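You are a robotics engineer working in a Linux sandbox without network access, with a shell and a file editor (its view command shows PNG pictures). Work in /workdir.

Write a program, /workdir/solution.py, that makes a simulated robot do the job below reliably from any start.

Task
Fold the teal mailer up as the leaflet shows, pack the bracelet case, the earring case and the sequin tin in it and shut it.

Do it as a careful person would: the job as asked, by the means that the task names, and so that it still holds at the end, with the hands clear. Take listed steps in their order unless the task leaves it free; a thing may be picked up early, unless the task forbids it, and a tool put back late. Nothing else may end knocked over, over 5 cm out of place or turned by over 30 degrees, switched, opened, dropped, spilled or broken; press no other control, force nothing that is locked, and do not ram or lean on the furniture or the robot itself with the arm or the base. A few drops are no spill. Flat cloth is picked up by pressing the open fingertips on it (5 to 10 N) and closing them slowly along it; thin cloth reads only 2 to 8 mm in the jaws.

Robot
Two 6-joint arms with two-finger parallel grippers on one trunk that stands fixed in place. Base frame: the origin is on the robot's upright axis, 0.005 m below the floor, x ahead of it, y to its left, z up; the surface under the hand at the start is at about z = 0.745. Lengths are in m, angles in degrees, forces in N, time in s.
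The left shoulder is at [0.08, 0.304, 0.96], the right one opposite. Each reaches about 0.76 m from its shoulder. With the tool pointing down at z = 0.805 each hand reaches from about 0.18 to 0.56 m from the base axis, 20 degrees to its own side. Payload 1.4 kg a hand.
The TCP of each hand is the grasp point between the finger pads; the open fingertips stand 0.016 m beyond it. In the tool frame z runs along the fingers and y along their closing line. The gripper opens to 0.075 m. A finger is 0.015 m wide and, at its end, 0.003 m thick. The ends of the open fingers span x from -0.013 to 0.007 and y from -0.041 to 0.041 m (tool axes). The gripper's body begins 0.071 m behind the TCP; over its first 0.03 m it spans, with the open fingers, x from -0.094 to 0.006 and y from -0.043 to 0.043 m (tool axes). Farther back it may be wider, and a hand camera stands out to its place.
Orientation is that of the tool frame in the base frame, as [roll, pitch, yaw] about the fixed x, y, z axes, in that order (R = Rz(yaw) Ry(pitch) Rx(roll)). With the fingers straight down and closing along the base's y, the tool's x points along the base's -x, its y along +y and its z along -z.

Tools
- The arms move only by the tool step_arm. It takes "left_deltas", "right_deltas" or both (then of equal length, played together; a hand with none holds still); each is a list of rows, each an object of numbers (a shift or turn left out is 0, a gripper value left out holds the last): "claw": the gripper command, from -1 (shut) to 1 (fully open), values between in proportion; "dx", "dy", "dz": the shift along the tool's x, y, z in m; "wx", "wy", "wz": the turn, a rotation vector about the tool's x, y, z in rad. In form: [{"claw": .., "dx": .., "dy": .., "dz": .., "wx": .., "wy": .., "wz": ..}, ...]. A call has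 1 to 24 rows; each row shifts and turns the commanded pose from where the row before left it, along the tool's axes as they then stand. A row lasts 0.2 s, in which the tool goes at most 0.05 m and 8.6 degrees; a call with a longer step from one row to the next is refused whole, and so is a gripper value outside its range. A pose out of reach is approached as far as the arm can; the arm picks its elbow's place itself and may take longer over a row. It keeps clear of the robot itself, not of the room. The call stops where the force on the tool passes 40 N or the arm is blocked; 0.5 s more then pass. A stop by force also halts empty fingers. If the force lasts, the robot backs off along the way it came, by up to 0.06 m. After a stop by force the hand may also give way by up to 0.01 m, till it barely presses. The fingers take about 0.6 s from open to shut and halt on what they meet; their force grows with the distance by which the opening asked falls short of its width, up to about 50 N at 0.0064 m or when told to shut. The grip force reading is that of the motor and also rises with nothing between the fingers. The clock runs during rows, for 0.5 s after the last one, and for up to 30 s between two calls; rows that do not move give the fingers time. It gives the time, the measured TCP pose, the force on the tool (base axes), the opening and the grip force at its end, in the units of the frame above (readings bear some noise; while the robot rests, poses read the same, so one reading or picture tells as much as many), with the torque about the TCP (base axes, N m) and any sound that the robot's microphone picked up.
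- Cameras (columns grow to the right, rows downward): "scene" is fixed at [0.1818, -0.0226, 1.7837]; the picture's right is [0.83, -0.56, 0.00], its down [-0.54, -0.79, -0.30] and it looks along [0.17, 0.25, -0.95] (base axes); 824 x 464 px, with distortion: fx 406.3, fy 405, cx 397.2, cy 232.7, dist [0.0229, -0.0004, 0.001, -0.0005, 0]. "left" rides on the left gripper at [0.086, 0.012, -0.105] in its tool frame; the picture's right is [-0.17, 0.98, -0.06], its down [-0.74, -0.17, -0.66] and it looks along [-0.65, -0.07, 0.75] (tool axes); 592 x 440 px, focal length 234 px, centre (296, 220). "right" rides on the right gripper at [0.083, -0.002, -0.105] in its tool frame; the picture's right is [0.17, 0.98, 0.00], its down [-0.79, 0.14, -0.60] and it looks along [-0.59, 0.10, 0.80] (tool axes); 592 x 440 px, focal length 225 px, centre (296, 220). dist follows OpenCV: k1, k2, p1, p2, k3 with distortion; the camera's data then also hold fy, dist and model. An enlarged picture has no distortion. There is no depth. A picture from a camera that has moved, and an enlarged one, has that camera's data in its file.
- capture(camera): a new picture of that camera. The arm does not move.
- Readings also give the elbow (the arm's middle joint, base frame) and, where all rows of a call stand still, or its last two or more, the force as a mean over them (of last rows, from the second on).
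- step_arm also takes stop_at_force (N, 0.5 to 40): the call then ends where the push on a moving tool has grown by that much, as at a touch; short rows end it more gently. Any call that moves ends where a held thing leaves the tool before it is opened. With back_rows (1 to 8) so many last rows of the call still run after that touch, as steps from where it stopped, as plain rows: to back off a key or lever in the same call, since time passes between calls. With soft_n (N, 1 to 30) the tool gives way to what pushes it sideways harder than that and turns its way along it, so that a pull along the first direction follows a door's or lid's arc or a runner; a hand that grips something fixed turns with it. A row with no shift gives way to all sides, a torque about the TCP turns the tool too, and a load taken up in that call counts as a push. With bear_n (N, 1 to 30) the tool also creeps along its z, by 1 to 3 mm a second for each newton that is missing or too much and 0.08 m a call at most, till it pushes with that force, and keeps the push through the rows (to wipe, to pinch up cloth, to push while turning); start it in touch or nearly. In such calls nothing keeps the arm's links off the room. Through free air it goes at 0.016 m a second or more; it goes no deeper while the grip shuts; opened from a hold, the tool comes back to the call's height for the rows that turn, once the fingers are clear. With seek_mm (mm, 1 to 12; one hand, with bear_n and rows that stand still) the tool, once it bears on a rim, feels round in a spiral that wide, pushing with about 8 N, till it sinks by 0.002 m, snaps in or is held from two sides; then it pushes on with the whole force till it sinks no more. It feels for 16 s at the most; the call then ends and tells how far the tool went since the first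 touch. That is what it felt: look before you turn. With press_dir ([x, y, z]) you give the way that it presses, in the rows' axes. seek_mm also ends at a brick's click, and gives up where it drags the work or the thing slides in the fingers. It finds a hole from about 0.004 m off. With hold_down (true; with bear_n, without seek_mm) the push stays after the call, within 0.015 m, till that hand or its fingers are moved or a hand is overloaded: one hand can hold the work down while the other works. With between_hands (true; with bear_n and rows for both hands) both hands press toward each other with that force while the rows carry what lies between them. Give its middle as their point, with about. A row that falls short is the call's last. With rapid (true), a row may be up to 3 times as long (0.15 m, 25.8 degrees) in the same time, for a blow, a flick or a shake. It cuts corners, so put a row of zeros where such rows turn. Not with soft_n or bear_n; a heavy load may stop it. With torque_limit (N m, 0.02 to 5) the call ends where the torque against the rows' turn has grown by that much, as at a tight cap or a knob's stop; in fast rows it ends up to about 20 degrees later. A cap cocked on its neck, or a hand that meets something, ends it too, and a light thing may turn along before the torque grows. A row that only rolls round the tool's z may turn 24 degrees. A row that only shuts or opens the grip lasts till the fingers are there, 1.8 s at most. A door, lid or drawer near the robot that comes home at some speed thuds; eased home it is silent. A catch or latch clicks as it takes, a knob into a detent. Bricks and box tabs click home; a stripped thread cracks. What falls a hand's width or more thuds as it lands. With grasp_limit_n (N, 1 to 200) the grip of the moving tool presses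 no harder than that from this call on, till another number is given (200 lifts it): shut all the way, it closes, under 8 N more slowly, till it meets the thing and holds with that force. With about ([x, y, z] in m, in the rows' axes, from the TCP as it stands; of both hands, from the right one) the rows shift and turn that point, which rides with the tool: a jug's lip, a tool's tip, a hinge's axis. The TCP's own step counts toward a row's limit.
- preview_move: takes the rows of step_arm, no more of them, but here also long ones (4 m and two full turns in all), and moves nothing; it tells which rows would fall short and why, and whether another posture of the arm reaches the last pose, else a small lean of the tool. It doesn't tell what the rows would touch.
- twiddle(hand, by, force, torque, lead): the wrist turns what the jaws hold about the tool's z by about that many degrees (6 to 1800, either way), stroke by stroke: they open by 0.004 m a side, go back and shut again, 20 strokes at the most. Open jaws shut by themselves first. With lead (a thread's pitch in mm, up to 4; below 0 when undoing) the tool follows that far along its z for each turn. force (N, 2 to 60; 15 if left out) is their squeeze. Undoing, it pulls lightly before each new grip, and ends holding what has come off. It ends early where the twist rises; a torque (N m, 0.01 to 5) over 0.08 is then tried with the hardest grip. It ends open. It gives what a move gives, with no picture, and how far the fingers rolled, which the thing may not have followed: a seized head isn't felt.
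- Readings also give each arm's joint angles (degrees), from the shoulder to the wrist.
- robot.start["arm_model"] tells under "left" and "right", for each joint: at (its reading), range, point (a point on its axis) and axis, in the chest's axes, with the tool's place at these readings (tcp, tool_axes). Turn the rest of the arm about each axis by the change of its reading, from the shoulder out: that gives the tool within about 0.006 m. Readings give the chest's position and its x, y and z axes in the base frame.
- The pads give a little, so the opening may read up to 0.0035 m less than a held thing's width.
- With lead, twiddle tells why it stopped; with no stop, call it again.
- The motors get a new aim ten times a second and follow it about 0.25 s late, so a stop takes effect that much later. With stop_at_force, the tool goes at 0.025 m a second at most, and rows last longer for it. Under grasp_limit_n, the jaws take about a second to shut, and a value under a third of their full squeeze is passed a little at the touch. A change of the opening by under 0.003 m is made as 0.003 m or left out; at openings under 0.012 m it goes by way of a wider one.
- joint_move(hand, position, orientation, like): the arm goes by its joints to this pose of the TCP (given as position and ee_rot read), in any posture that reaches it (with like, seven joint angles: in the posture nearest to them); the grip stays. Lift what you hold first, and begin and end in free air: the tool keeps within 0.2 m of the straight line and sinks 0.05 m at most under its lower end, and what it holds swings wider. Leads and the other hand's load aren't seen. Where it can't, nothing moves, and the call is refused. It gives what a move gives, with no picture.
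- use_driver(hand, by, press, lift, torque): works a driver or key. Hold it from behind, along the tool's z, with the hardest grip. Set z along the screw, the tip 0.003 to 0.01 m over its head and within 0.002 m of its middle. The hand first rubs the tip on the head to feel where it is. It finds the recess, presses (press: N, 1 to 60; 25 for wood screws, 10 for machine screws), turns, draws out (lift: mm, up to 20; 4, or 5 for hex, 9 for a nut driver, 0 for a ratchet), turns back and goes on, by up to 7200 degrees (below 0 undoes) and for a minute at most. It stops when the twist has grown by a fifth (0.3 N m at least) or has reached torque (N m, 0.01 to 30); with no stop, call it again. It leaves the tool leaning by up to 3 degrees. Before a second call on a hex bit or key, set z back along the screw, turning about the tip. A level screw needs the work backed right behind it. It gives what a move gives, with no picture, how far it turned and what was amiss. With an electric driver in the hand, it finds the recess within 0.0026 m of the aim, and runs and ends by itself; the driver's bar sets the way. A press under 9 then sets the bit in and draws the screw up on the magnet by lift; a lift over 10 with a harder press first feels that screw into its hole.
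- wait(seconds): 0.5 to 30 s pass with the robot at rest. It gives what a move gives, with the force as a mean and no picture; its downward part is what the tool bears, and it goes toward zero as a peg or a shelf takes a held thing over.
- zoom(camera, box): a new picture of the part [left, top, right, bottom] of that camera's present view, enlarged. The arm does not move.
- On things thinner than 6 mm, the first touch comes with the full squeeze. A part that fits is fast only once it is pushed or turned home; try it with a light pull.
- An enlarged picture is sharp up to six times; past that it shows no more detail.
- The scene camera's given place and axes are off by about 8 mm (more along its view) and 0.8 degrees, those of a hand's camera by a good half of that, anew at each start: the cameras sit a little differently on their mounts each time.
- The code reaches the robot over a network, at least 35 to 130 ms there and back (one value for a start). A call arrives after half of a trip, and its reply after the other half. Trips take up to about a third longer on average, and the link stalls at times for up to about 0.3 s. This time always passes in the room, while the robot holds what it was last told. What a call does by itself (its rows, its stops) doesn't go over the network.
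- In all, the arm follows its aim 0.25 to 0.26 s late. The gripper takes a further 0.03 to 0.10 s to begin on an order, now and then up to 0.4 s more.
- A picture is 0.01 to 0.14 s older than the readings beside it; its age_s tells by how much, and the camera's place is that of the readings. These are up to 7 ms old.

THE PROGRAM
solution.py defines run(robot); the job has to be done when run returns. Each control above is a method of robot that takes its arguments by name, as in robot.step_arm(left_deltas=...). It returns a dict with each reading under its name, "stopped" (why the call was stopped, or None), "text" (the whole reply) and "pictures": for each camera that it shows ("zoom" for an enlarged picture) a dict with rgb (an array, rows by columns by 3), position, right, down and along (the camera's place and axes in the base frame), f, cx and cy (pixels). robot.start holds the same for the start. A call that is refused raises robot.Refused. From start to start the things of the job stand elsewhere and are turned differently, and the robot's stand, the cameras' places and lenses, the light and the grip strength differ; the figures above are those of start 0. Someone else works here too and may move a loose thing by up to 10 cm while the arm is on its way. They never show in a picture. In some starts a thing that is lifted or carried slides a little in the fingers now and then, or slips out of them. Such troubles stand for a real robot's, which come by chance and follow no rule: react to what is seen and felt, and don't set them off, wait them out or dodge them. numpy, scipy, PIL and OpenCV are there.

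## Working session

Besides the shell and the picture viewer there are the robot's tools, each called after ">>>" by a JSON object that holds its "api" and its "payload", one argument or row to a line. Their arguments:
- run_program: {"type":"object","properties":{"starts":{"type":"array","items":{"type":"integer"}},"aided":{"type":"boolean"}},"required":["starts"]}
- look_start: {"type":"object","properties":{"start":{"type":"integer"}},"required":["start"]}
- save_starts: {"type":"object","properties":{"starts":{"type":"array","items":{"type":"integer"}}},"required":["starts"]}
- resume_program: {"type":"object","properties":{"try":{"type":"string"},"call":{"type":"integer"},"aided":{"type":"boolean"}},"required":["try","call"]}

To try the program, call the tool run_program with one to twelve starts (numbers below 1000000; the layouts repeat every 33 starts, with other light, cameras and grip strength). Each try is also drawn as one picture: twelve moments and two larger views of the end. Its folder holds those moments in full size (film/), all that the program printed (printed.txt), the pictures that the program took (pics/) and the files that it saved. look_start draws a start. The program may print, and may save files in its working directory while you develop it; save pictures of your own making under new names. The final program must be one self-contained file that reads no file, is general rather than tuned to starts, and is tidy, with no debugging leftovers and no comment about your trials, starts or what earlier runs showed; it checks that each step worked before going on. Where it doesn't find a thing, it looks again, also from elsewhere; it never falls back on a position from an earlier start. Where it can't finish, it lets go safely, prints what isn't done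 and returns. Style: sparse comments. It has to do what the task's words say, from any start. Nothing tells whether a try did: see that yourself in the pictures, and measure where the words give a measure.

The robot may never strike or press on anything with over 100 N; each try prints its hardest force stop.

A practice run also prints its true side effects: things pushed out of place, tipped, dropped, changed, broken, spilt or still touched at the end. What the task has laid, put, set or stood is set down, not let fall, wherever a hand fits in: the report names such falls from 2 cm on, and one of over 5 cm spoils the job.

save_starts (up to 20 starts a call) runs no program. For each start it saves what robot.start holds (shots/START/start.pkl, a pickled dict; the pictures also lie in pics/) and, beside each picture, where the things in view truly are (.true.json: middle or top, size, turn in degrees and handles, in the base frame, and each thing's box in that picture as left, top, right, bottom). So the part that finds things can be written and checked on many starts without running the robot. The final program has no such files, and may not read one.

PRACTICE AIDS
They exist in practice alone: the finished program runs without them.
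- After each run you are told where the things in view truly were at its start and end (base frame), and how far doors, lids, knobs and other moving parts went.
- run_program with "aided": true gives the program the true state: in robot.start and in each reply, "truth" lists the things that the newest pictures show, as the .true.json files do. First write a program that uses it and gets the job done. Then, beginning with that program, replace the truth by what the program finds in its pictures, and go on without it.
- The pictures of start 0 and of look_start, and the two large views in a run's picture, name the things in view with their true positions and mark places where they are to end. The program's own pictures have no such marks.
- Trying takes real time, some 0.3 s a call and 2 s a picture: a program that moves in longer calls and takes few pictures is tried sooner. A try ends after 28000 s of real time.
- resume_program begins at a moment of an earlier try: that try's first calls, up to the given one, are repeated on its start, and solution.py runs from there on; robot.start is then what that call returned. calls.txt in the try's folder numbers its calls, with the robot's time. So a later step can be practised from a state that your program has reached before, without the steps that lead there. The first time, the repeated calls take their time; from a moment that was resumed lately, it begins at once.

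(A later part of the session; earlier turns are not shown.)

View /workdir/dev/a.png

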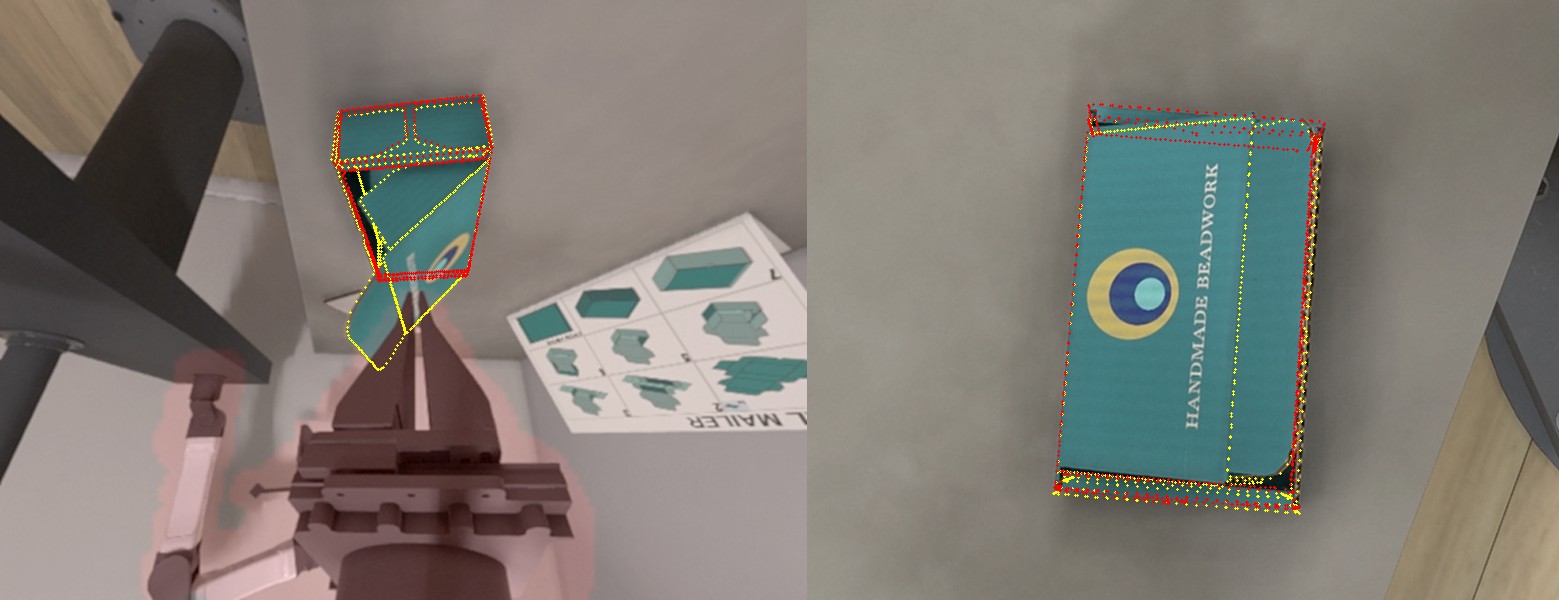

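```bash
cd /workdir && cat src/e_job.py | sed -n 1,520p
```

```text
# --------------------------------------------------------------------- job

SIDEWAYS = (380, 180, 5)
# Views of the blank for calibration: roll, lean ahead and aside, distance ahead, height.
OUTLOOKS = [(-80, -10, 0, 0, 100), (-30, -30, 20, 40, 130), (0, 0, 0, -20, 85), (30, -25, -20, 80, 120),
            (80, -15, 0, 0, 100)]
# Poses and openings in which a hand holds the left outer wall down.
HOLDS = [(frame(attitude(180, -28), (-135, -14, 2)), 70), (frame(attitude(0, -5, -3), (-148, 26, 2)), 50),
         (frame(attitude(180, -25), (-146, 31, 2)), 38)]
FRONT_HOLDS = [(-52, 180, -18), (-52, 180, -30)]
# Each thing's place in the mailer, and the hand's camera side, tilt to the front and range of leans there.
SLOTS = {
    "bracelet case": (0, 30, 0, 20, (8, 24)),
    "earring case": (31, -20, 270, 0, (12, 22)),
    "sequin tin": (-32, -20, 270, 0, (12, 22)),
}
LOCKED = dict(front=89.5, back=89.5, front_ear=89.6, back_ear=89.6, outer=89.7, top=77, inner=102.3)
SPARE = 22
TUCK_LINE = -51
SWUNG, TUCKED = 116, 120
# From here the lid's front edge stands out against the table.
BEHIND_LID = frame(attitude(0, 35), (30, 120, 105))


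class Job(Planner):
    def __init__(self, robot):
        super().__init__(robot)
        self.surveyed, self.latched, self.seated, self.packed = False, set(), set(), set()
        self.packer = self.stance = self.board_home = None

    def survey(self):
        """Find the blank, then use its known outline to learn how the arms and cameras truly stand."""
        views = [self.scene_view(doubt=(10, 0.8))]
        try:
            self.box = self.find_blank(views[0])
        finally:
            self.map_room(views)
        shots = []
        for arm in (self.left, self.right):
            self.park(self.other(arm))
            aim = carry(self.box, [40 + 40 * arm.sign, 0, 0])
            for roll, ahead, aside, distance, height in OUTLOOKS:
                points = [(distance - short, 0, height + 12 * len(self.failed)) for short in range(0, 500, 20)]
                poses = frame(turn(Z, arm.bearing(aim)), aim) @ frame(attitude(180 + roll, ahead, aside), points)
                self.travel(arm, poses[np.argmax(np.minimum(arm.ease(poses), 3))], OPEN)
                shots.append((arm, arm.q, self.hand_view(arm, (10, 3))))
            views.append(self.scene_view(doubt=(10, 0.8)))
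        self.park(self.right)
        views.append(self.scene_view(doubt=(10, 0.8)))
        if np.any(apart(self.box, self.find_blank(views[-1])) > [10, 3]):
            raise Trouble("the mailer has moved")
        self.calibrate(shots)
        close = self.scene_view(carry(self.box, SKIN), (10, 0.8))
        fit = Fit([close], self.box, self.angles, FLAT)
        change = self.box @ invert(fit.box) @ fit.cameras[0] @ invert(close.pose)
        self.scene_error = change @ self.scene_error
        for view in views:
            view.pose = change @ view.pose
        self.map_room(views)
        self.board_home, self.surveyed = self.board, True

    def find_blank(self, view):
        rough = find_mailer(view, self.box, self.angles, range(-180, 180, 4))
        if rough is None:
            raise Trouble("the mailer is not in sight")
        return Fit([view], rough, self.angles, FLAT).box

    def map_room(self, views):
        self.things = {}
        self.note_board(views)
        self.room = Room(views, self.box, self.board, self.things)
        self.right_limit = min([-300] + [pose[1, 3] - 130 for pose in self.things.values()])

    def note_board(self, views):
        seen = [self.things[name] for name in THINGS.keys() - self.packed if self.note_thing(name, views)]
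        points = [pose[:3, 3] for pose in seen + [self.board] * self.surveyed]
        board = find_board(views[-1], points, self.box[2, 3] + 4)
        self.board = board @ level(0, 0, 180 * (board[1, 1] < 0))
        if self.surveyed:
            self.room.set_out(self.board, self.things)

    def sight(self, shots, tilts=(0,)):
        """Each hand camera's pose in the blank's axes, from those of its views that show the blank well."""
        def fit_from(tilt):
            view.pose = arm.tip(q) @ arm.eye @ nudge([0, 0, 0, *tilt, 0])
            return Fit([view], self.box, self.angles, 1.5 * FLAT)

        sightings = []
        for arm, q, view in shots:
            fit = max(map(fit_from, product(tilts, tilts)), key=lambda fit: fit.score)
            if fit.matched > 60 and fit.share > 0.75:
                sightings.append((arm, q, invert(fit.box) @ fit.cameras[0]))
        if min(sum(arm is seer for seer, _, _ in sightings) for arm in self.arms.values()) < 3:
            raise Trouble("the hand cameras do not see the mailer well enough")
        return sightings

    def calibrate(self, shots):
        """Fit each joint's offset, each hand camera's seat and the blank's pose to the hands' views."""
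        box, eyes = self.box, {arm: arm.eye for arm in self.arms.values()}
        doubt = np.r_[25, 25, 12, 3, ([0.85] * 4 + [2.3] * 2 + [3] * 3 + [0.3] * 3) * 2]

        def misfit(state, sightings):
            self.box = box @ level(*state[:2], state[3], state[2])
            for (arm, eye), own in zip(eyes.items(), state[4:].reshape(2, 12)):
                arm.offset, arm.eye = own[:6].copy(), eye @ nudge(own[6:])
            errors = [invert(arm.tip(q)) @ self.box @ camera @ invert(arm.eye) for arm, q, camera in sightings]
            return np.concatenate([np.r_[error[:3, 3] / 0.7, np.degrees(rotvec(error[:3, :3])) / 0.2]
                                   for error in errors] + [state / doubt])

        for tilts in ((0, -4, 4), (0,), (0,)):
            errors = partial(misfit, sightings=self.sight(shots, tilts))
            errors(least_squares(errors, 0 * doubt, x_scale=doubt, loss="soft_l1").x)

    def note_thing(self, name, views, support=BOARD):
        """Take the best patch on the table for the thing, favouring one near where it was last seen."""
        def doubt(error, pose):
            return error + length(pose[:2, 3] - self.things.get(name, pose)[:2, 3]) / 100

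        height = self.box[2, 3] - HALF_CARD + support
        found = [(error, pose) for view in views for error, pose in find_thing(view, name, height)
                 if error < 4.5 and (not self.room or self.room.depth(pose[:3, 3]) > -15)]
        if found:
            self.things[name] = min(found, key=lambda patch: doubt(*patch))[1]
        return bool(found)

    def room_to_board(self, shift=0.0):
        """How far the blank would be from the board's own place, after moving so far away from it."""
        card = carry(self.box, EDGE) + shift * self.board_home[:3, 1]
        return clearance(cKDTree(carry(self.board_home, BOARD_SKIN)), card).min()

    def board_shift(self):
        return carry(invert(self.board_home), self.board[:3, 3])[1]

    def free_blank(self):
        """Draw the blank clear of the board. A board that lies on it comes along, and is pushed back."""
        if self.room_to_board() < 8:
            shift = next(shift for shift in range(0, 600, 5) if self.room_to_board(shift) > 25)
            boxes = frame(origin=np.outer(np.linspace(0, shift, 4), self.board_home[:3, 1])) @ self.box
            min(self.grips(), key=lambda grip: self.strain(grip[1], boxes).max())[0](boxes)
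        else:
            self.push_board_back()
        self.stand_clear()
        self.note_board([self.scene_view()])

    def push_board_back(self):
        def keys(camera, lean):
            return [invert(self.box) @ board @ frame(attitude(camera, 0, lean), (0, BOARD_HALF[1] + off, height))
                    for board, off, height in ((self.board, 30, 70), (self.board, 30, -1), (self.board_home, 10, -1))]

        def plan(camera, lean, hold, _):
            return {self.right: keys(camera, lean), self.left: [hold, moved(hold, z=60)]}

        variants = [(abs(lean) / 5, "right", camera, lean, *hold)
                    for camera, lean, hold in product((90, -90), (0, -10, 10), HOLDS)]
        camera, lean, hold, gap = self.station(plan, variants, place_of(self.box), moves=0)
        above, begin, end = self.box @ keys(camera, lean)
        self.approach((self.right, invert(self.box) @ above, OPEN), (self.left, moved(hold, z=60), gap))
        self.press_on(self.left, hold, 22)
        self.steer(Path(self.right).line(moved(begin, z=12), 12))
        self.steer(Path(self.right).line(begin, 3).stay(2, force=-Z).line(end, 5), tries=3)
        self.play(Path(self.right).unload().shift(*(10 * self.board_home[:3, 1]), rows=2).shift(z=70))
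        self.lift_off(self.left, 50)
        self.look(self.left)

    def lift_flap(self, side, flap, places, roll, home=None):
        """Start a flat flap: press down inside its hinge and outside its edge, squeeze, and roll inward."""
        _, hinge, outward, outline = PANELS.get(flap) or PANELS["right " + flap]
        self.side = side
        before = self.angle(flap)
        width = (max(np.array(outline) @ outward[:2]) - hinge) * cos(before)
        wide = min(width + 14, OPEN)

        def pose(camera, along, height, lean, gap=width + 6):
            point = (hinge - 7) * outward + along * np.cross(Z, outward) + height * Z
            return straddle(point, attitude(heading(outward) + camera, *(-lean * outward[:2])), gap, outward)

        def plan(arm, camera, along, roll):
            return {arm: [pose(camera, along, *key) for key in ((2, -4), (45, -4), (2, roll))]}

        variants = [(short / 2, side, arm, camera, along, roll - short)
                    for arm, camera, along, short in product(self.arms.values(), (90, -90), places, (0, 7, 14))]
        arm, camera, along, roll = self.station(plan, variants, home or place_of(self.box))
        pose = partial(pose, camera, along)
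        self.approach((arm, pose(45, -4, wide), wide))
        self.steer(self.path(arm).line(pose(12, -4, wide), 10), within=1.5, tries=3)
        self.play(self.path(arm).line(pose(2, -4, wide), 3).stay().stay(4, force=-25 * Z))
        with suppress(Slipped):
            for lean in np.arange(-4, 6, 1.2):
                self.play(self.path(arm).line(pose(2, lean, wide)).jaws(width - 2).stay(), grasp_limit_n=13)
                self.report_grip(arm, lean, width)
                if self.opening(arm) > width + 1.5:
                    break
                self.play(self.path(arm).jaws(wide))
            else:
                raise Trouble("the fingers do not catch the flap")
            path = self.path(arm).line(pose(2, lean + 4), rows=8).line(pose(2, max(8, lean + 5)), rows=2)
            for lean in np.linspace(8, roll, 7)[1:]:
                path.line(pose(2, lean), 30)
            path.stay(2).line(pose(2, roll - 18), rows=3)
            self.play(path.line(pose(2, roll - 18, OPEN), rows=2, gap=OPEN, force=-8 * Z))
        self.play(self.path(arm).line(pose(10, 0, OPEN), rows=5, gap=OPEN, relax=True).shift(z=55), grasp_limit_n=200)
        self.expect(12, **{flap: max(before, 15)})
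        self.look(arm)

    def on_wall(self, wall, u, angle, lean, tilt, reach):
        """A pose with the shut fingertips on the outside of the front or back wall."""
        way = PANELS[wall][2][1]
        outside = np.interp(angle, [100, 150], [4, 1.5]) + max(0, 10 * sin(67 - angle))
        point = self.spot(wall, u, way * (61.5 + np.interp(angle, [84, 110], [reach, 50])), outside, **{wall: angle})
        return frame(turn(X, -way * lean) @ attitude(0, tilt), point)

    def crease(self, arm, wall, pose, goal=156):
        """Press a wall far down over the floor, and let it rise slowly so that it stays upright."""
        way = PANELS[wall][2][1]
        for count in range(14):
            _, v, z = carry(invert(self.box), arm.tip()[:3, 3])
            angle, force = heading([way * v - 61.5, z]), 14 + min(0.6 * count, 4)
            if count and angle > goal - 2:
                break
            self.play(self.path(arm).line(pose(np.clip(angle + 3, 143, goal)), rows=5,
                                          force=-force * (0.15 * way * Y + Z)))
        path = self.path(arm).line(pose(148), rows=5, force=(0, -way, -3))
        for angle in (135, 120, 108, 98, 90, 83, 76, 68):
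            path.line(pose(angle), rows=3, relax=True)
        self.play(path.shift(0, 40 * way, 40))
        self.expect(8, **{wall: 88})
        self.expect(15, **{f"{side} {wall} ear": -25 for side in SIGN})

    def raise_back(self):
        """Swing the lid up by its tuck flap, so that the back wall stays half raised, then push the wall over."""
        def under_tuck(angle, radius=212):
            return frame(turn(X, -40) @ attitude(0, 15), turn(X, angle) @ [30, radius, 0] + 61.5 * Y)

        def pose(angle):
            return self.on_wall("back", 30, angle, np.interp(angle, [88, 140], [40, 28]), 12, 62)

        def behind(angle):
            _, v, z = (turn(X, min(angle, 80) - 88) - np.eye(3)) @ [0, 48, 150]
            return moved(pose(84), 0, v + max(-52 - z, 0), max(z, -52))

        def plan(arm):
            keys = [under_tuck(9, 262), under_tuck(1), under_tuck(60), under_tuck(SWUNG)] * flat
            return {arm: [*keys, behind(50), pose(84), pose(156)], self.other(arm): [hold, moved(hold, z=70)]}

        flat, hold = int(self.angle("back") < 40), frame(turn(X, 48) @ attitude(0), (30, -40, 2))
        arm, = self.station(plan, [(0, side, arm) for side, arm in self.arms.items()], SIDEWAYS)
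        holder = self.other(arm)
        start = heading(self.spot("lid", 0, 243.9)[1:] - [61.5, 0]) + 1
        first = under_tuck(max(start - 10, 9), 262) if flat else moved(behind(self.angle("back")), 0, 40, 25)
        self.approach((arm, first, NARROW), (holder, moved(hold, z=70), 8))
        self.press_on(holder, hold, 14)
        if flat:
            self.steer(self.path(arm).line(under_tuck(max(start - 3, 1), 255), 10), within=1, tries=3)
            self.steer(self.path(arm).line(under_tuck(max(start - 3, 1), 222), 5))
            for angle in start + (SWUNG - start) * np.linspace(0, 1, 15)[1:] ** 1.5:
                self.follow(arm, [under_tuck(angle, np.interp(angle, [10, 60], [222, 212]))], step=12)
            path = self.path(arm)
            for angle in np.linspace(SWUNG, 42, 20):
                path.line(under_tuck(angle), relax=True)
            self.play(path)
            self.expect(10, back=52)
            self.look(arm)
        if self.angle("back") >= 40:
            self.steer(self.path(arm).line(behind(self.angle("back"))))
            self.follow(arm, map(behind, np.arange(self.angle("back"), 80, 10)[1:]))
            self.follow(arm, map(pose, np.linspace(84, 137, 7)), step=8)
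            self.crease(arm, "back", pose)
            self.expect(10, lid=-8)
        self.lift_off(holder)
        self.look(holder, unsure=["back", "lid"])

    def raise_front(self):
        def on_wall(lean, tilt, angle):
            return self.on_wall("front", -22, angle, max(lean, np.interp(angle, [80, 140], [38, 30])), tilt, 53)

        def plan(arm, pose, hold, _):
            return {arm: [moved(pose(30), 0, -25, 40), moved(pose(30), y=-15), pose(90), pose(156)],
                    self.other(arm): [hold, moved(hold, z=60)]}

        stances = [(0, 30, 5), (3, 44, 5), (3, 30, 18), (6, 44, 18)]
        arm, pose, hold, gap = self.station(plan, [
            (cost, side, arm, partial(on_wall, *stance), *hold)
            for side, arm, (cost, *stance), hold in product(SIGN, self.arms.values(), stances, HOLDS[1:])])
        holder = self.other(arm)
        self.approach((arm, moved(pose(self.angle("front")), 0, -25, 40), NARROW), (holder, moved(hold, z=60), gap))
        self.press_on(holder, hold, 22)
        begin = self.angle("front")
        self.steer(self.path(arm).line(moved(pose(begin), y=-15), 10), within=1, tries=3)
        self.follow(arm, map(pose, np.linspace(begin + 3, 137, int((137 - begin) / 9))))
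        self.crease(arm, "front", pose)
        self.lift_off(holder, 50)
        self.look(arm, holder, unsure=["front"])

    def fold_ear(self, side, end):
        """Turn an ear in, with the other hand holding the far outer wall down."""
        arm = self.arms[side]
        holder = self.other(arm)

        def entry(pose, skew):
            begin = self.angle(end + "_ear")
            return moved(pose(begin), 33, 28, 65) if end == "back" else pose(begin, None, 60, skew)

        def plan(hold, _, pose, skew):
            keys = [pose(angle) for angle in np.linspace(self.angle(end + "_ear") + skew, 160, 6)]
            keys += [self.off_back_ear()] * (end == "back")
            return {arm: [entry(pose, skew), *keys], holder: [hold, moved(hold, z=60)]}

        variants = [(0, side, *hold, self.on_back_ear, 0) for hold in HOLDS[:2]]
        if end == "front":
            variants = [((skew + lean - 15) / 16, side, *hold, partial(self.on_front_ear, lean), skew)
                        for hold, lean, skew in product(HOLDS[:2], (15, 30), (0, 14, 28, 40))]
        hold, gap, pose, skew = self.station(plan, variants)
        self.approach((arm, entry(pose, skew), NARROW if end == "back" else 45), (holder, moved(hold, z=60), gap))
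        self.press_on(holder, hold, 22)
        self.push_back_ear(arm) if end == "back" else self.turn_front_ear(arm, pose, skew)
        self.expect(12, **{end + "_ear": 84})
        self.lift_off(holder, 50)
        self.look(arm, holder, unsure=[end + "_ear"])

    def on_back_ear(self, angle):
        marks = [0, 30, 66, 84, 100, 118, 160]
        stance = [np.interp(angle, marks, values) for values in (
            [-90, -92, -100, -78, -42, -18, -5], [40, 41, 36, 26, 25, 25, 25], [-8, -16, -38, -40, -34, -26, -24])]
        wall = np.interp(angle, [0, 40], [self.angle("back"), 83])
        return frame(attitude(*stance), self.spot("back_ear", 140.3, 75.5, 6, back_ear=angle, back=wall))

    def off_back_ear(self):
        return moved(self.on_back_ear(65), 30, -20, 80)

    def push_back_ear(self, arm):
        pose, begin = self.on_back_ear, self.angle("back_ear")
        self.steer(self.path(arm).line(moved(pose(begin), 8, 28, 3), 12))
        self.follow(arm, map(pose, [*np.linspace(begin + 5, 158, int((158 - begin) / 15)), 158]), limit=23)
        path = self.path(arm)
        for angle in (140, 125, 110, 98, 88, 78, 65):
            path.line(pose(angle), rows=2, relax=True)
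        self.play(path.line(self.off_back_ear()))

    def on_front_ear(self, lean, angle, wall=84, above=0, skew=0):
        wall = wall or self.angle("front")
        return frame(turn(X, 90 - wall) @ turn(Z, angle + skew) @ attitude(180, -lean),
                     self.spot("front_ear", 133.3, -96.5 - above, front_ear=angle, front=wall))

    def turn_front_ear(self, arm, pose, skew):
        begin = self.angle("front_ear")
        self.steer(self.path(arm).line(pose(begin, None, 35, skew)))
        self.steer(self.path(arm).line(pose(begin, None, 0, skew), 10))
        self.clamp(self.path(arm).stay(gap=16).line(pose(begin + skew, None), rows=4, gap=0), 15)
        for angles in np.split(np.linspace(begin + skew, 160, 19)[1:], 3):
            path = self.path(arm)
            for angle in angles:
                path.line(pose(angle))
            self.steer(path, tries=1)
        path = self.path(arm)
        for angle in np.linspace(160, 90, 14):
            path.line(pose(angle, 85), relax=True)
        self.play(path.stay(3, gap=30))
        self.play(self.path(arm).line(pose(90, 85, 55)), grasp_limit_n=200)

    def on_inner(self, outer, inner, slope, reach, outside=0):
        """The pose in which the jaws hold the inner wall by its faces."""
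        return frame(turn(Y, 90 - slope) @ self.stance,
                     self.spot("inner", 168 + reach, -14, outside, outer=outer, top=0, inner=inner))

    def astride(self, outer, bend, lean):
        """The pose and opening with one finger on the outer wall and one on the inner wall."""
        top = np.interp(bend, [80, 150, 165, 180], [45, 85, 85, 62])
        point = self.spot("inner", 212, -18, 1.5, outer=90, top=top, inner=bend - top)
        gap = (100.5 - point[0]) / cos(lean)
        pose = straddle(point, turn(Y, lean) @ self.stance, gap, X)
        return about(98.2 * X, turn(Y, 90 - outer)) @ pose, gap

    def fold_side(self, side):
        """Raise a side wall and roll its inner wall over the ears till the tabs click into the floor."""
        arm = self.arms[side]
        holder = self.other(arm)

        def plan(way, tilt):
            self.stance = attitude(270, 0, -tilt)
            grip = self.on_inner(0, 20, 50, 46)
            return {arm: [self.on_ear(80), backed(grip, 60), grip, self.on_inner(97, 7, 104, 46), self.on_top(10, 106),
                          self.astride(45, 95, 7)[0], self.astride(90, 150, -6)[0]],
                    holder: self.front_keys(*way)}

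        way, tilt = self.station(plan, [(abs(tilt - 20) / 12, side, way, tilt)
                                        for way, tilt in product(FRONT_HOLDS, (10, 20, 32))])
        self.stance = attitude(270, 0, -tilt)
        flat = self.angle("outer") < 25
        first = backed(self.on_ear(self.angle("back")) if flat else self.astride(45, 95, 7)[0], 60)
        self.approach((arm, first, 24), (holder, self.over_front(*way), 32))
        self.take_front(holder, *way)
        self.play(self.path(holder).stay(3, force=-16 * Z))
        if flat:
            self.square_back(arm)
            self.raise_side(arm)
            self.crease_top(arm)
        elif self.bend < 50:
            self.travel(arm, placed(self.axes, self.on_top(self.angle("outer"), self.bend - 5, 100)), 28)
            self.crease_top(arm)
        self.clicked, upright = False, self.angle("outer") > 80
        try:
            self.lock_side(arm, holder)
        finally:
            if self.clicked or upright:
                self.latched.add(side)
        self.look(arm, unsure=["outer"])
        if self.locked(side):
            self.fix(**LOCKED)

    @property
    def bend(self):
        return self.angle("top") + self.angle("inner")

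    def on_ear(self, wall):
        return frame(self.stance, self.spot("back_ear", 138, 98, back=wall))

    def square_back(self, arm):
        """Pull the back wall upright by its ear, which has to fit under the side wall's top."""
        self.steer(self.path(arm).line(self.on_ear(self.angle("back")), 10))
        self.clamp(self.path(arm), 20)
        self.play(self.path(arm).line(self.on_ear(91), rows=6, force=(0, -1, -3)).stay(3))
        self.play(self.path(arm).unload().jaws(20).back(50), grasp_limit_n=200)
        self.expect(5, back=86)

    def on_top(self, outer, top, reach=0):
        return frame(turn(Y, 90 - outer - top) @ self.stance, self.spot("top", 159 + reach, -14, outer=outer, top=top))

    def raise_side(self, arm):
        begin = self.angle("outer")
        reach, least = np.interp(self.bend, [12, 28], [54, 42]), np.clip(begin + self.bend, 50, 104)
        slack = (62 - reach) * sin(max(50 - self.bend, 0))
        around = self.on_inner(begin, self.bend, least, reach, slack / 2 - 2)
        held = self.on_inner(begin + 8, least - begin - 8, least, reach)
        self.travel(arm, placed(self.axes, backed(around, 50)), 24)
        self.steer(self.path(arm).line(backed(around, 28), 12), within=1.5, tries=3)
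        self.steer(self.path(arm).line(around, 7))
        self.clamp(self.path(arm).stay(gap=slack + 2).line(held, rows=5, gap=0), 20)
        for outer in np.linspace(begin + 18, 97, 8):
            slope = max(np.interp(outer, [8, 40, 97], [50, 75, 104]), least)
            self.follow(arm, [self.on_inner(outer, slope - outer, slope, reach)])
        path = self.path(arm)
        for outer in (85, 70, 55, 45):
            path.line(self.on_inner(outer, 15, outer + 15, reach), relax=True)
        self.play(path.stay(2, gap=28), grasp_limit_n=200)
        self.expect(10, outer=43, inner=15)
        self.look(arm)

    def crease_top(self, arm):
        """Clamp the inner wall together with the narrow top, so that only the top's outer crease can bend."""
        begin = self.angle("outer"), self.bend - 5
        self.steer(self.path(arm).line(self.on_top(*begin, 13), 8), within=2)
        self.steer(self.path(arm).line(self.on_top(*begin), 4), within=1, tries=3)
        self.clamp(self.path(arm), 200)
        self.follow(arm, [self.on_top(*angles) for angles in np.linspace(begin, (10, 106), 7)[1:]])
        path = self.path(arm)
        for angles in np.linspace((10, 106), (50, 55), 5)[1:]:
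            path.line(self.on_top(*angles), rows=2, relax=True)
        self.play(path.stay(2, gap=24).line(self.on_top(50, 55, 90)).shift(40))
        self.expect(10, outer=45, top=55, inner=10)

    def on_side(self, lean, height):
        return frame(turn(Y, -lean) @ self.stance, (95.5, -18, height))

    def lock_side(self, arm, holder):
        pose, gap = self.astride(self.angle("outer") - 6, 95, 7)
        self.travel(arm, placed(self.axes, backed(pose, 75)), gap + 6)
        self.look(arm)
        begin = self.angle("outer")
        pose, gap = self.astride(begin - 6, 95, 7)
        self.steer(self.path(arm).line(backed(pose, 55)).line(backed(pose, 25), 12))
        self.play(self.path(arm).line(pose, 7))
        for outer in np.linspace(begin + 8, 90, 4):
            pose, gap = self.astride(outer, 90, np.interp(outer, [begin, 90], [9, 18]))
            self.follow(arm, [pose], gap=gap)
        path = self.path(arm)
        for bend in (105, 120, 135, 150, 160, 170, 180):
            pose, gap = self.astride(90, bend, np.interp(bend, [90, 150, 180], [18, -6, 0]))
            path.line(pose, rows=2, gap=gap - 2, force=-3 * sin(bend) * Z)
        self.play(path.stay(3, gap=0), grasp_limit_n=35)
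        path = self.path(holder).unload().stay(3, gap=max(holder.gap, 35))
        self.play(path.shift(z=105 - path.pose[2, 3]))
        self.expect(12, outer=90, top=76, inner=103)
        self.park(holder)
        if not self.clicked:
            self.play(self.path(arm).stay(2, gap=15, relax=True).line(self.on_side(0, 48), rows=4).stay(2))
            self.play(self.path(arm).jaws(0))
        for lean in (6, 12, 18, 24):
            if not self.clicked:
                self.play(self.path(arm).line(self.on_side(lean, 47), rows=4, force=-12 * Z).stay(2))
        # Jaws that squeeze without leaning would lever the tabs out again, so they open first.
        self.play(self.path(arm).stay(2, force=-5 * Z).stay(gap=13).stay(gap=18).stay(gap=26).stay(3, gap=48))
        path = self.path(arm).unload(2)
        self.play(path.shift(z=95 - path.pose[2, 3], step=14), grasp_limit_n=200)
        self.doubt[:3] = 12, 12, 5
        self.expect(1, **LOCKED)

    def seat_side(self, side):
        """Press on a locked wall's top, so that its tabs go all the way home."""
        def pose(camera, tilt, height):
            return frame(turn(X, tilt) @ attitude(camera), (92.5, -8, height))

        def plan(arm, *stance):
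            return {arm: [pose(*stance, 64), pose(*stance, 120)]}

        arm, *stance = self.station(plan, [(0, side, *way) for way in product(self.arms.values(), (0, 180), (10, 20))])
        self.approach((arm, pose(*stance, 110), NARROW))
        self.steer(self.path(arm).line(pose(*stance, 78), 10))
        self.press_on(arm, pose(*stance, 64), 19)
        missed = apart(arm.tip(), arm.tip(arm.goal))[0] > 12
        self.lift_off(arm, 45)
        self.fix(**LOCKED | dict(top=87, inner=92.5))
        self.look(arm)
        if not missed:
            self.seated.add(side)

    def locked(self, side):
        return side in self.latched and self.angles[side + " outer"] > 80
```

```bash
cd /workdir && cat src/e_job.py | sed -n 520,1100p
```

```text
    def seek(self, name):
        """Look for a thing from above, and then with the hands' cameras from several places."""
        self.stand_clear()
        whole = self.scene_view()
        self.note_board([whole])
        near = self.things.get(name, self.board)[:3, 3]
        if self.note_thing(name, [self.scene_view(near + 170 * COMPASS)]) or self.note_thing(name, [whole]):
            return
        for x, y in sorted(product((330, 470), range(-300, 401, 175)), key=lambda place: length(place - near[:2])):
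            arm = self.left if y > 0 else self.right
            point = np.array([x, y, self.box[2, 3] + 200])
            self.park(self.other(arm))
            with suppress(Trouble):
                self.travel(arm, frame(turn(Z, arm.bearing(point)) @ attitude(180, -15), point))
                if self.note_thing(name, [self.hand_view(arm)]):
                    return
        raise Trouble(f"the {name} is not in sight")

    def place_in_mailer(self, name):
        return carry(invert(self.axes), self.things[name][:3, 3])[:2]

    def lies_inside(self, name):
        return np.all(np.abs(self.place_in_mailer(name)) < [90, 60])

    def grasp(self, arm, name):
        """The best way to grip a thing where it lies: its cost, the pose in the thing's axes, and the lean."""
        _, width, period, _ = THINGS[name]
        span = SLOTS[name][-1]
        yaws, leans = (values.ravel() for values in np.meshgrid(range(0, 360, period), range(-40, 41, 4)))
        grips = frame(turn(Z, yaws) @ turn(Y, leans) @ attitude(0), np.outer(2.5 + 7 * np.abs(sin(leans)), Z))
        poses = self.things[name] @ grips
        near = [carry(pose, rim(other)) for other, pose in self.things.items() if other != name]
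        tall = self.room.fixed[self.room.fixed[:, 2] > self.box[2, 3] + 15]
        obstacles = cKDTree(np.vstack([*near, tall, carry(self.box, skin(self.angles))]))
        room = clearance(obstacles, arm.balls(arm.inverse(poses), width + SPARE), RADII).min(-1)
        cost = (lack(arm.ease(poses), 3) + lack(arm.ease(moved(poses, z=70)), 3) / 20 + lack(room, 8) / 2
                + (leans - np.clip(leans, *span)) ** 2 / 20 + np.abs(leans - 15) / 50)
        # Each new attempt favours another side.
        best = np.argmin(cost + bool(self.failed) * cos(heading(poses[:, :2, 0].T) - 140 * len(self.failed)))
        return cost[best], grips[best], leans[best]

    def slot(self, name, lean):
        """The hand's pose when a thing, gripped at that lean, touches the mailer's floor."""
        long, width, *_ = THINGS[name]
        u, v, camera, tilt, span = SLOTS[name]
        slant = abs(lean - np.clip(lean, *span))
        height = 4.5 + width / 2 * sin(tilt) + min(long / 2 * sin(slant), 8)
        return frame(turn(X, tilt) @ turn(Z, camera) @ attitude(0, np.clip(lean, *span)), (u, v, height))

    def pack(self, name):
        """Put a thing in its place. The hand that packs the first thing packs them all."""
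        def plan(arm):
            slot = self.slot(name, self.grasp(arm, name)[2])
            return {arm: [slot, moved(slot, z=60)]}

        def cost(arm):
            return sum(self.grasp(arm, thing)[0] for thing in self.things) if not self.packed else 0

        self.seek(name)
        if not self.lies_inside(name):
            arms = [self.packer] if self.packer and self.packed else self.arms.values()
            least = min(map(cost, arms))
            self.packer, = self.station(plan, [(cost(arm) - least, arm.name, arm) for arm in arms])
            self.bring(self.packer, name)
            self.look(self.packer)
            self.stand_clear(self.packer)
        area = np.vstack([pose[:3, 3] + 170 * COMPASS for pose in (self.box, self.things[name])])
        if self.note_thing(name, [self.scene_view(area)], 2 * HALF_CARD):
            if not self.lies_inside(name):
                raise Trouble(f"the {name} is not in the mailer")
            if self.place_in_mailer(name)[1] - THINGS[name][1] / 2 < TUCK_LINE and len(self.failed) < 4:
                self.move_back(self.packer, name)
        self.packed.add(name)
        del self.things[name]
        self.room.set_out(self.board, self.things)

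    def move_back(self, arm, name):
        """Take a thing out of the way of the tuck flap."""
        slot = self.slot(name, 15)
        here = moved(slot, *self.place_in_mailer(name) - slot[:2, 3])
        self.approach((arm, moved(here, z=85), THINGS[name][1] + 10))
        self.steer(self.path(arm).line(moved(here, z=25), 10), within=1.5)
        self.play(self.path(arm).line(here, 4).jaws(0).stay(2), grasp_limit_n=12)
        self.check_grip(arm, name)
        self.lay(arm, name, *placed(self.axes, np.array([here, slot])))

    def bring(self, arm, name):
        pose, lean = self.pick_up(arm, name)
        off_grip = frame(origin=carry(invert(pose), arm.tip()[:3, 3]) * [1, 0, 1])
        slot, pose = self.slot(name, lean) @ off_grip, pose @ off_grip
        try:
            self.play(Path(arm).line(moved(pose, z=70), 12))
            self.travel(arm, placed(self.axes, moved(slot, y=-6, z=85)), bulk=25)
            self.confirm(arm)
            self.check_grip(arm, name)
            self.set_down(arm, name, placed(self.axes, moved(slot, y=-6)), placed(self.axes, slot))
        except Trouble:
            if arm.gap == 0:
                self.check_grip(arm, name)
                self.play(Path(arm).shift(z=max(0, pose[2, 3] + 85 - arm.tip()[2, 3])))
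                self.travel(arm, moved(pose, z=70), bulk=25)
                self.set_down(arm, name, pose, pose)
            raise

    def pick_up(self, arm, name):
        """Grip a thing, feeling with the fingertips whether it lies on the board or on the table."""
        self.park(self.other(arm))
        self.travel(arm, moved(self.things[name] @ self.grasp(arm, name)[1], z=70), THINGS[name][1] + SPARE)
        if not self.note_thing(name, [self.hand_view(arm)]):
            raise Trouble(f"the {name} is not in sight")
        _, grip, lean = self.grasp(arm, name)
        pose = self.things[name] @ grip
        self.travel(arm, moved(pose, z=60))
        self.steer(Path(arm).line(moved(pose, z=25), 12), within=1.5, tries=3)
        view = self.hand_view(arm)

        def over_thing(support):
            if not self.note_thing(name, [view], support) or length((self.things[name] - pose)[:2, 3]) > 15:
                raise Trouble(f"the {name} has moved")
            return frame(pose[:3, :3], carry(self.things[name], grip[:3, 3]))

        pose = over_thing(BOARD)
        self.play(Path(arm).line(moved(pose, z=20)).line(moved(pose, z=-BOARD - 3), 4).stay(3, force=-3 * Z))
        above = (arm.tip() - pose)[2, 3]
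        if above > 7:
            raise Trouble(f"the fingers do not get round the {name}")
        pose = over_thing(np.clip(BOARD + above + 2.5, -2, BOARD + 4))
        self.steer(Path(arm).line(pose, rows=3, force=0 * Z), within=2)
        self.play(Path(arm).jaws(0).stay(2), grasp_limit_n=12)
        self.check_grip(arm, name)
        return pose, lean

    def check_grip(self, arm, name):
        if abs(self.opening(arm) - THINGS[name][1]) > 6:
            raise Trouble(f"the {name} is not in the jaws")

    def set_down(self, arm, name, landing, end):
        self.steer(Path(arm).line(moved(landing, z=70)), within=1.5)
        self.steer(Path(arm).line(moved(landing, z=20), 10), within=1.5)
        self.lay(arm, name, landing, end)

    def lay(self, arm, name, landing, end):
        """Come in just above the ground, so as to push aside what is in the way rather than land on it."""
        self.play(Path(arm).line(moved(landing, z=6), 4).line(moved(end, z=5), 3).line(end, 3).stay(2))
        self.play(Path(arm).jaws(THINGS[name][1] + 8))
        self.play(Path(arm).back(14, step=5).shift(z=75, step=12), grasp_limit_n=200)

    def on_wing(self, angle):
        """The pose in which the jaws hold a wing by its faces; they close askew on a flat one."""
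        tilt = self.angle("back") + self.angle("lid") - 90
        stance = turn(X, tilt) @ turn(Z, -max(angle, 24)) @ attitude(0, 50)
        return frame(stance, self.spot("wing", 123, 196, wing=angle))

    def astride_wing(self, angle, outside=0):
        """The pose and opening with one finger on a wing and one behind the lid."""
        outside += np.interp(angle, [0, 90, 160], [9, 5.5, 2.7])
        lid = self.angle("lid") + np.interp(angle, [40, 65, 100], [0, 5, 2])
        gap = 40 * sin(angle) - outside * cos(angle) + HALF_CARD + np.interp(angle, [30, 80, 105, 135], [0, 12, 12, 0])
        gap = max(gap, NARROW)
        stance = turn(X, lid + np.interp(angle, [20, 70], [16, 3])) @ attitude(180, 42)
        return straddle(self.spot("wing", 127.3, 179.5, outside, wing=angle, lid=lid), stance, gap, Y), gap

    def fold_wing(self, side):
        """Turn a wing forward and pinch it onto the lid, while the other hand holds the front wall."""
        arm = self.arms[side]
        holder = self.other(arm)

        def plan(way):
            grips = [backed(self.on_wing(0), 50), self.on_wing(0), self.on_wing(80)]
            return {arm: grips + [self.beside_wing(40), *(self.astride_wing(angle)[0] for angle in (40, 110, 178))],
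                    holder: self.front_keys(*way)}

        way, = self.station(plan, [(0, side, way) for way in FRONT_HOLDS])
        flat = self.angle("wing") < 30
        first = backed(self.on_wing(self.angle("wing")), 50) if flat else self.beside_wing(self.angle("wing"))
        self.approach((arm, first, 40), (holder, self.over_front(*way), 32))
        self.take_front(holder, *way)
        self.play(self.path(holder).stay(3, force=-16 * Z))
        if flat:
            self.turn_wing(arm)
        self.pinch_wing(arm)
        self.leave_front(holder, *way)
        self.look(arm, unsure=["wing"])

    def turn_wing(self, arm):
        self.steer(self.path(arm).line(self.on_wing(self.angle("wing")), 10))
        self.clamp(self.path(arm).stay(gap=16).line(self.on_wing(24), rows=4, gap=0), 20)
        self.follow(arm, map(self.on_wing, (42, 60, 78)))
        path = self.path(arm).line(self.on_wing(60), rows=4, relax=True).line(self.on_wing(40), rows=4)
        self.play(path.jaws(24).back(50), grasp_limit_n=200)
        self.expect(10, wing=38)

    def beside_wing(self, angle):
        return moved(self.astride_wing(angle, 14)[0], x=30)

    def pinch_wing(self, arm):
        gap = self.astride_wing(self.angle("wing"), 14)[1]
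        self.travel(arm, placed(self.axes, self.beside_wing(self.angle("wing"))), gap)
        self.look(arm)
        begin = self.angle("wing")
        pose, gap = self.astride_wing(begin, 14)
        self.steer(self.path(arm).line(pose, 12, gap=gap))
        for angles in np.split(np.linspace(begin, 178, 13)[1:], 6):
            path = self.path(arm)
            for angle in angles:
                pose, gap = self.astride_wing(angle)
                path.line(pose, gap=gap, force=-1.5 * (sin(angle) * X + max(0, cos(angle)) * Y))
            self.steer(path, tries=1, grasp_limit_n=30)
        path = self.path(arm).jaws(0).stay(2)
        for angle in np.linspace(178, 70, 12)[1:]:
            pose, gap = self.astride_wing(angle)
            path.line(pose, rows=2, gap=gap, relax=True)
        self.play(path.shift(50))
        self.play(self.path(arm).shift(0, -60, 20), grasp_limit_n=200)
        self.expect(10, wing=92)

    def fold_tuck(self):
        """Tip the tuck flap forward in the throat of the open jaws. It stays springy, which holds the lid shut."""
        def throat(angle, above=0, ahead=0):
            begin = min(self.angle("tuck"), 50)
            lid, lean = np.interp(angle, [begin, 70], [self.angle("lid"), -10]), np.interp(angle, [begin, 60], [8, 21])
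            point = self.spot("tuck", 45, 300, tuck=angle, lid=lid) - (2 + ahead) * Y
            return backed(straddle(point, turn(X, lean) @ attitude(0), OPEN, Y), above - 87)

        def plan(arm):
            over = throat(20, 38, 25)
            return {arm: [moved(over, x=150), over, throat(115), throat(50, 97)]}

        arm, = self.station(plan, [(0, side, arm) for side, arm in self.arms.items()])
        self.approach((arm, moved(throat(self.angle("tuck"), 38, 25), x=150), OPEN))
        begin = self.angle("tuck")
        self.steer(self.path(arm).line(throat(begin, 38, 25)).line(throat(begin, 10, 3), 10))
        path = self.path(arm)
        for angle in np.linspace(begin + 20, 118, 7):
            path.line(throat(angle), rows=4, force=(0, 0.5, -4))
        for angle in np.linspace(118, 50, 8)[1:]:
            path.line(throat(angle), rows=2, relax=True)
        self.play(path.line(throat(50, 97)))
        self.expect(12, tuck=52)
        self.look(arm)

    def astride_tuck(self, lid, tuck=TUCKED, outside=0, behind=0):
        """The pose and opening with one finger on the tuck flap and one behind the lid."""
        point = self.spot("tuck", 20, 289, 1.5 + outside, tuck=tuck, lid=lid)
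        hinge = self.spot("lid", 20, 243.9, HALF_CARD, lid=lid) - point
        lean = turn(X, np.interp(lid + tuck, [85, 112, 125, 145, 168, 188], [18, 8, 8, 18, 18, 38]))
        _, jaws, up = lean.T
        normal = turn(X, self.angle("back") + lid) @ Z
        gap = behind + max(hinge @ jaws, hinge @ normal / (jaws @ normal) if hinge @ up > 0 else 0)
        return straddle(point, lean @ attitude(0), min(gap, OPEN), Y), min(gap, OPEN)

    def on_lid(self, lid, lean, gap):
        """The pose with the rear fingertip on the lid."""
        return straddle(self.spot("lid", 20, 200, HALF_CARD, lid=lid), turn(X, lean) @ attitude(0), gap, -Y)

    def shut(self):
        """Swing the lid down with the tuck flap pinched in, let the flap out behind the front wall, and press."""
        inside = self.angle("lid") > 60 and self.angle("tuck") > 80

        def entry():
            if inside:
                return moved(self.on_lid(self.angle("lid"), 0, 68), z=40), 68
            return self.astride_tuck(self.angle("lid"), self.angle("tuck"), 18, 14)

        def plan(arm):
            swing = [self.astride_tuck(lid)[0] for lid in (0, 40, 70)]
            return {arm: [entry()[0], *swing, self.on_lid(90, 0, 68), BEHIND_LID]}

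        arm, = self.station(plan, [(0, side, arm) for side, arm in self.arms.items()])
        self.approach((arm, *entry()))
        pose, gap = entry()
        self.steer(self.path(arm).line(pose, gap=gap), within=1.5)
        if not inside:
            self.tuck_in(arm)
        self.play(self.path(arm).line(self.on_lid(90, 0, 68), rows=8).stay(4, force=-9 * Z).stay(2))
        self.play(self.path(arm).unload().back(12, rows=8).shift(z=80))
        self.expect(10, lid=89, tuck=88)
        self.travel(arm, placed(self.axes, BEHIND_LID), NARROW)
        self.look(arm, unsure=["lid", "tuck"])

    def tuck_in(self, arm):
        def go(lid, tuck=TUCKED, behind=0, tries=1):
            pose, gap = self.astride_tuck(lid, tuck, 0, behind)
            miss = self.steer(self.path(arm).line(pose, rows=3, gap=gap, force=-3 * Z), 2.5, tries, gain=0.5)
            if miss > 16 and lid < 32:
                raise Trouble("a finger is caught on the lid's crease")
            return gap

        begin = self.angle("lid"), self.angle("tuck")
        pinched = np.clip(50, begin[0], begin[0] + 10)
        for angles in np.linspace(begin, (pinched, TUCKED), 5)[1:-1]:
            go(*angles, behind=14)
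        go(pinched, behind=12, tries=3)
        for lid in np.linspace(pinched, 70, 8):
            gap = go(lid)
        path = self.path(arm)
        for lid, lean, gap in ((70, 30, gap), (70, 22, gap), (71, 14, gap + 4), (73, 7, gap + 10), (76, 0, 68)):
            path.line(self.on_lid(lid, lean, gap), rows=3, gap=gap)
        self.play(path)

    def steps(self):
        """Each step's name, its work, the test that it is done, and the hinges that it turns."""
        def folding(name, hinge, angle, work, *arguments):
            return name, partial(work, *arguments), lambda: self.angles[hinge] >= angle, [hinge]

        yield "find the mailer", self.survey, lambda: self.surveyed, []
        yield "free the blank", self.free_blank, lambda: self.room_to_board() >= 8 and self.board_shift() < 20, []
        yield ("start the front wall", partial(self.lift_flap, "right", "front", (-35, 35), 52),
               lambda: self.towable, ["front"])
        for side in SIGN:
            yield folding(f"start the {side} wall", side + " inner", 14, self.lift_flap, side, "inner", (0,), 52)
        yield folding("start the tuck flap", "tuck", 14, self.lift_flap, "right", "tuck", (-25, 25), 38, SIDEWAYS)
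        yield folding("raise the back wall", "back", 80, self.raise_back)
        yield folding("raise the front wall", "front", 80, self.raise_front)
        for side, end in product(("right", "left"), ("back", "front")):
            yield folding(f"turn the {side} {end} ear in", f"{side} {end} ear", 70, self.fold_ear, side, end)
        for side in ("right", "left"):
            yield f"lock the {side} wall", partial(self.fold_side, side), partial(self.locked, side), [side + " outer"]
        for side in ("right", "left"):
            yield (f"press the {side} wall home", partial(self.seat_side, side),
                   lambda side=side: side in self.seated, [])
        for name in THINGS:
            yield f"pack the {name}", partial(self.pack, name), lambda name=name: name in self.packed, []
        for side in ("right", "left"):
            yield folding(f"fold the {side} wing", side + " wing", 84, self.fold_wing, side)
        yield folding("fold the tuck flap", "tuck", 42, self.fold_tuck)
        yield folding("shut the lid", "lid", 87, self.shut)

    def let_go(self):
        """Open the jaws a little, draw the hands back and park them."""
        for arm in self.arms.values():
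            with suppress(Trouble):
                gap = np.clip(self.opening(arm) + 12, arm.gap, OPEN)
                self.play(Path(arm).unload().jaws(gap), grasp_limit_n=200)
                if length((arm.tip() - self.rest(arm))[:3, 3]) > 50:
                    self.play(Path(arm).back(25, step=8).shift(z=50))
        for arm in self.arms.values():
            with suppress(Trouble):
                self.park(arm)

    def recover(self, hinges):
        self.let_go()
        if self.surveyed:
            self.doubt = np.maximum(self.doubt, 2.5 * self.drift)
            with suppress(Trouble):
                self.look(unsure=hinges, around=130)
            with suppress(Trouble):
                if hinges:
                    self.inspect([*dict.fromkeys(hinges + ["front"] * (not self.latched))])
            if self.things:
                self.note_board([self.scene_view()])

    def attempt(self, name, work, done, hinges):
        self.failed = []
        while len(self.failed) < 8 and not done():
            try:
                work()
            except (Trouble, ValueError) as trouble:
                print(f"While trying to {name}: {trouble}.")
                self.recover(hinges)
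            self.failed.append(self.chosen)
        return done()


def run(robot):
    job = Job(robot)
    steps = list(job.steps())
    try:
        while steps and job.attempt(*steps[0]):
            steps.pop(0)
    finally:
        job.let_go()
        left = ", ".join(name for name, *_ in steps)
        print(f"Not done: {left}." if steps else "The mailer is packed and shut.")
```

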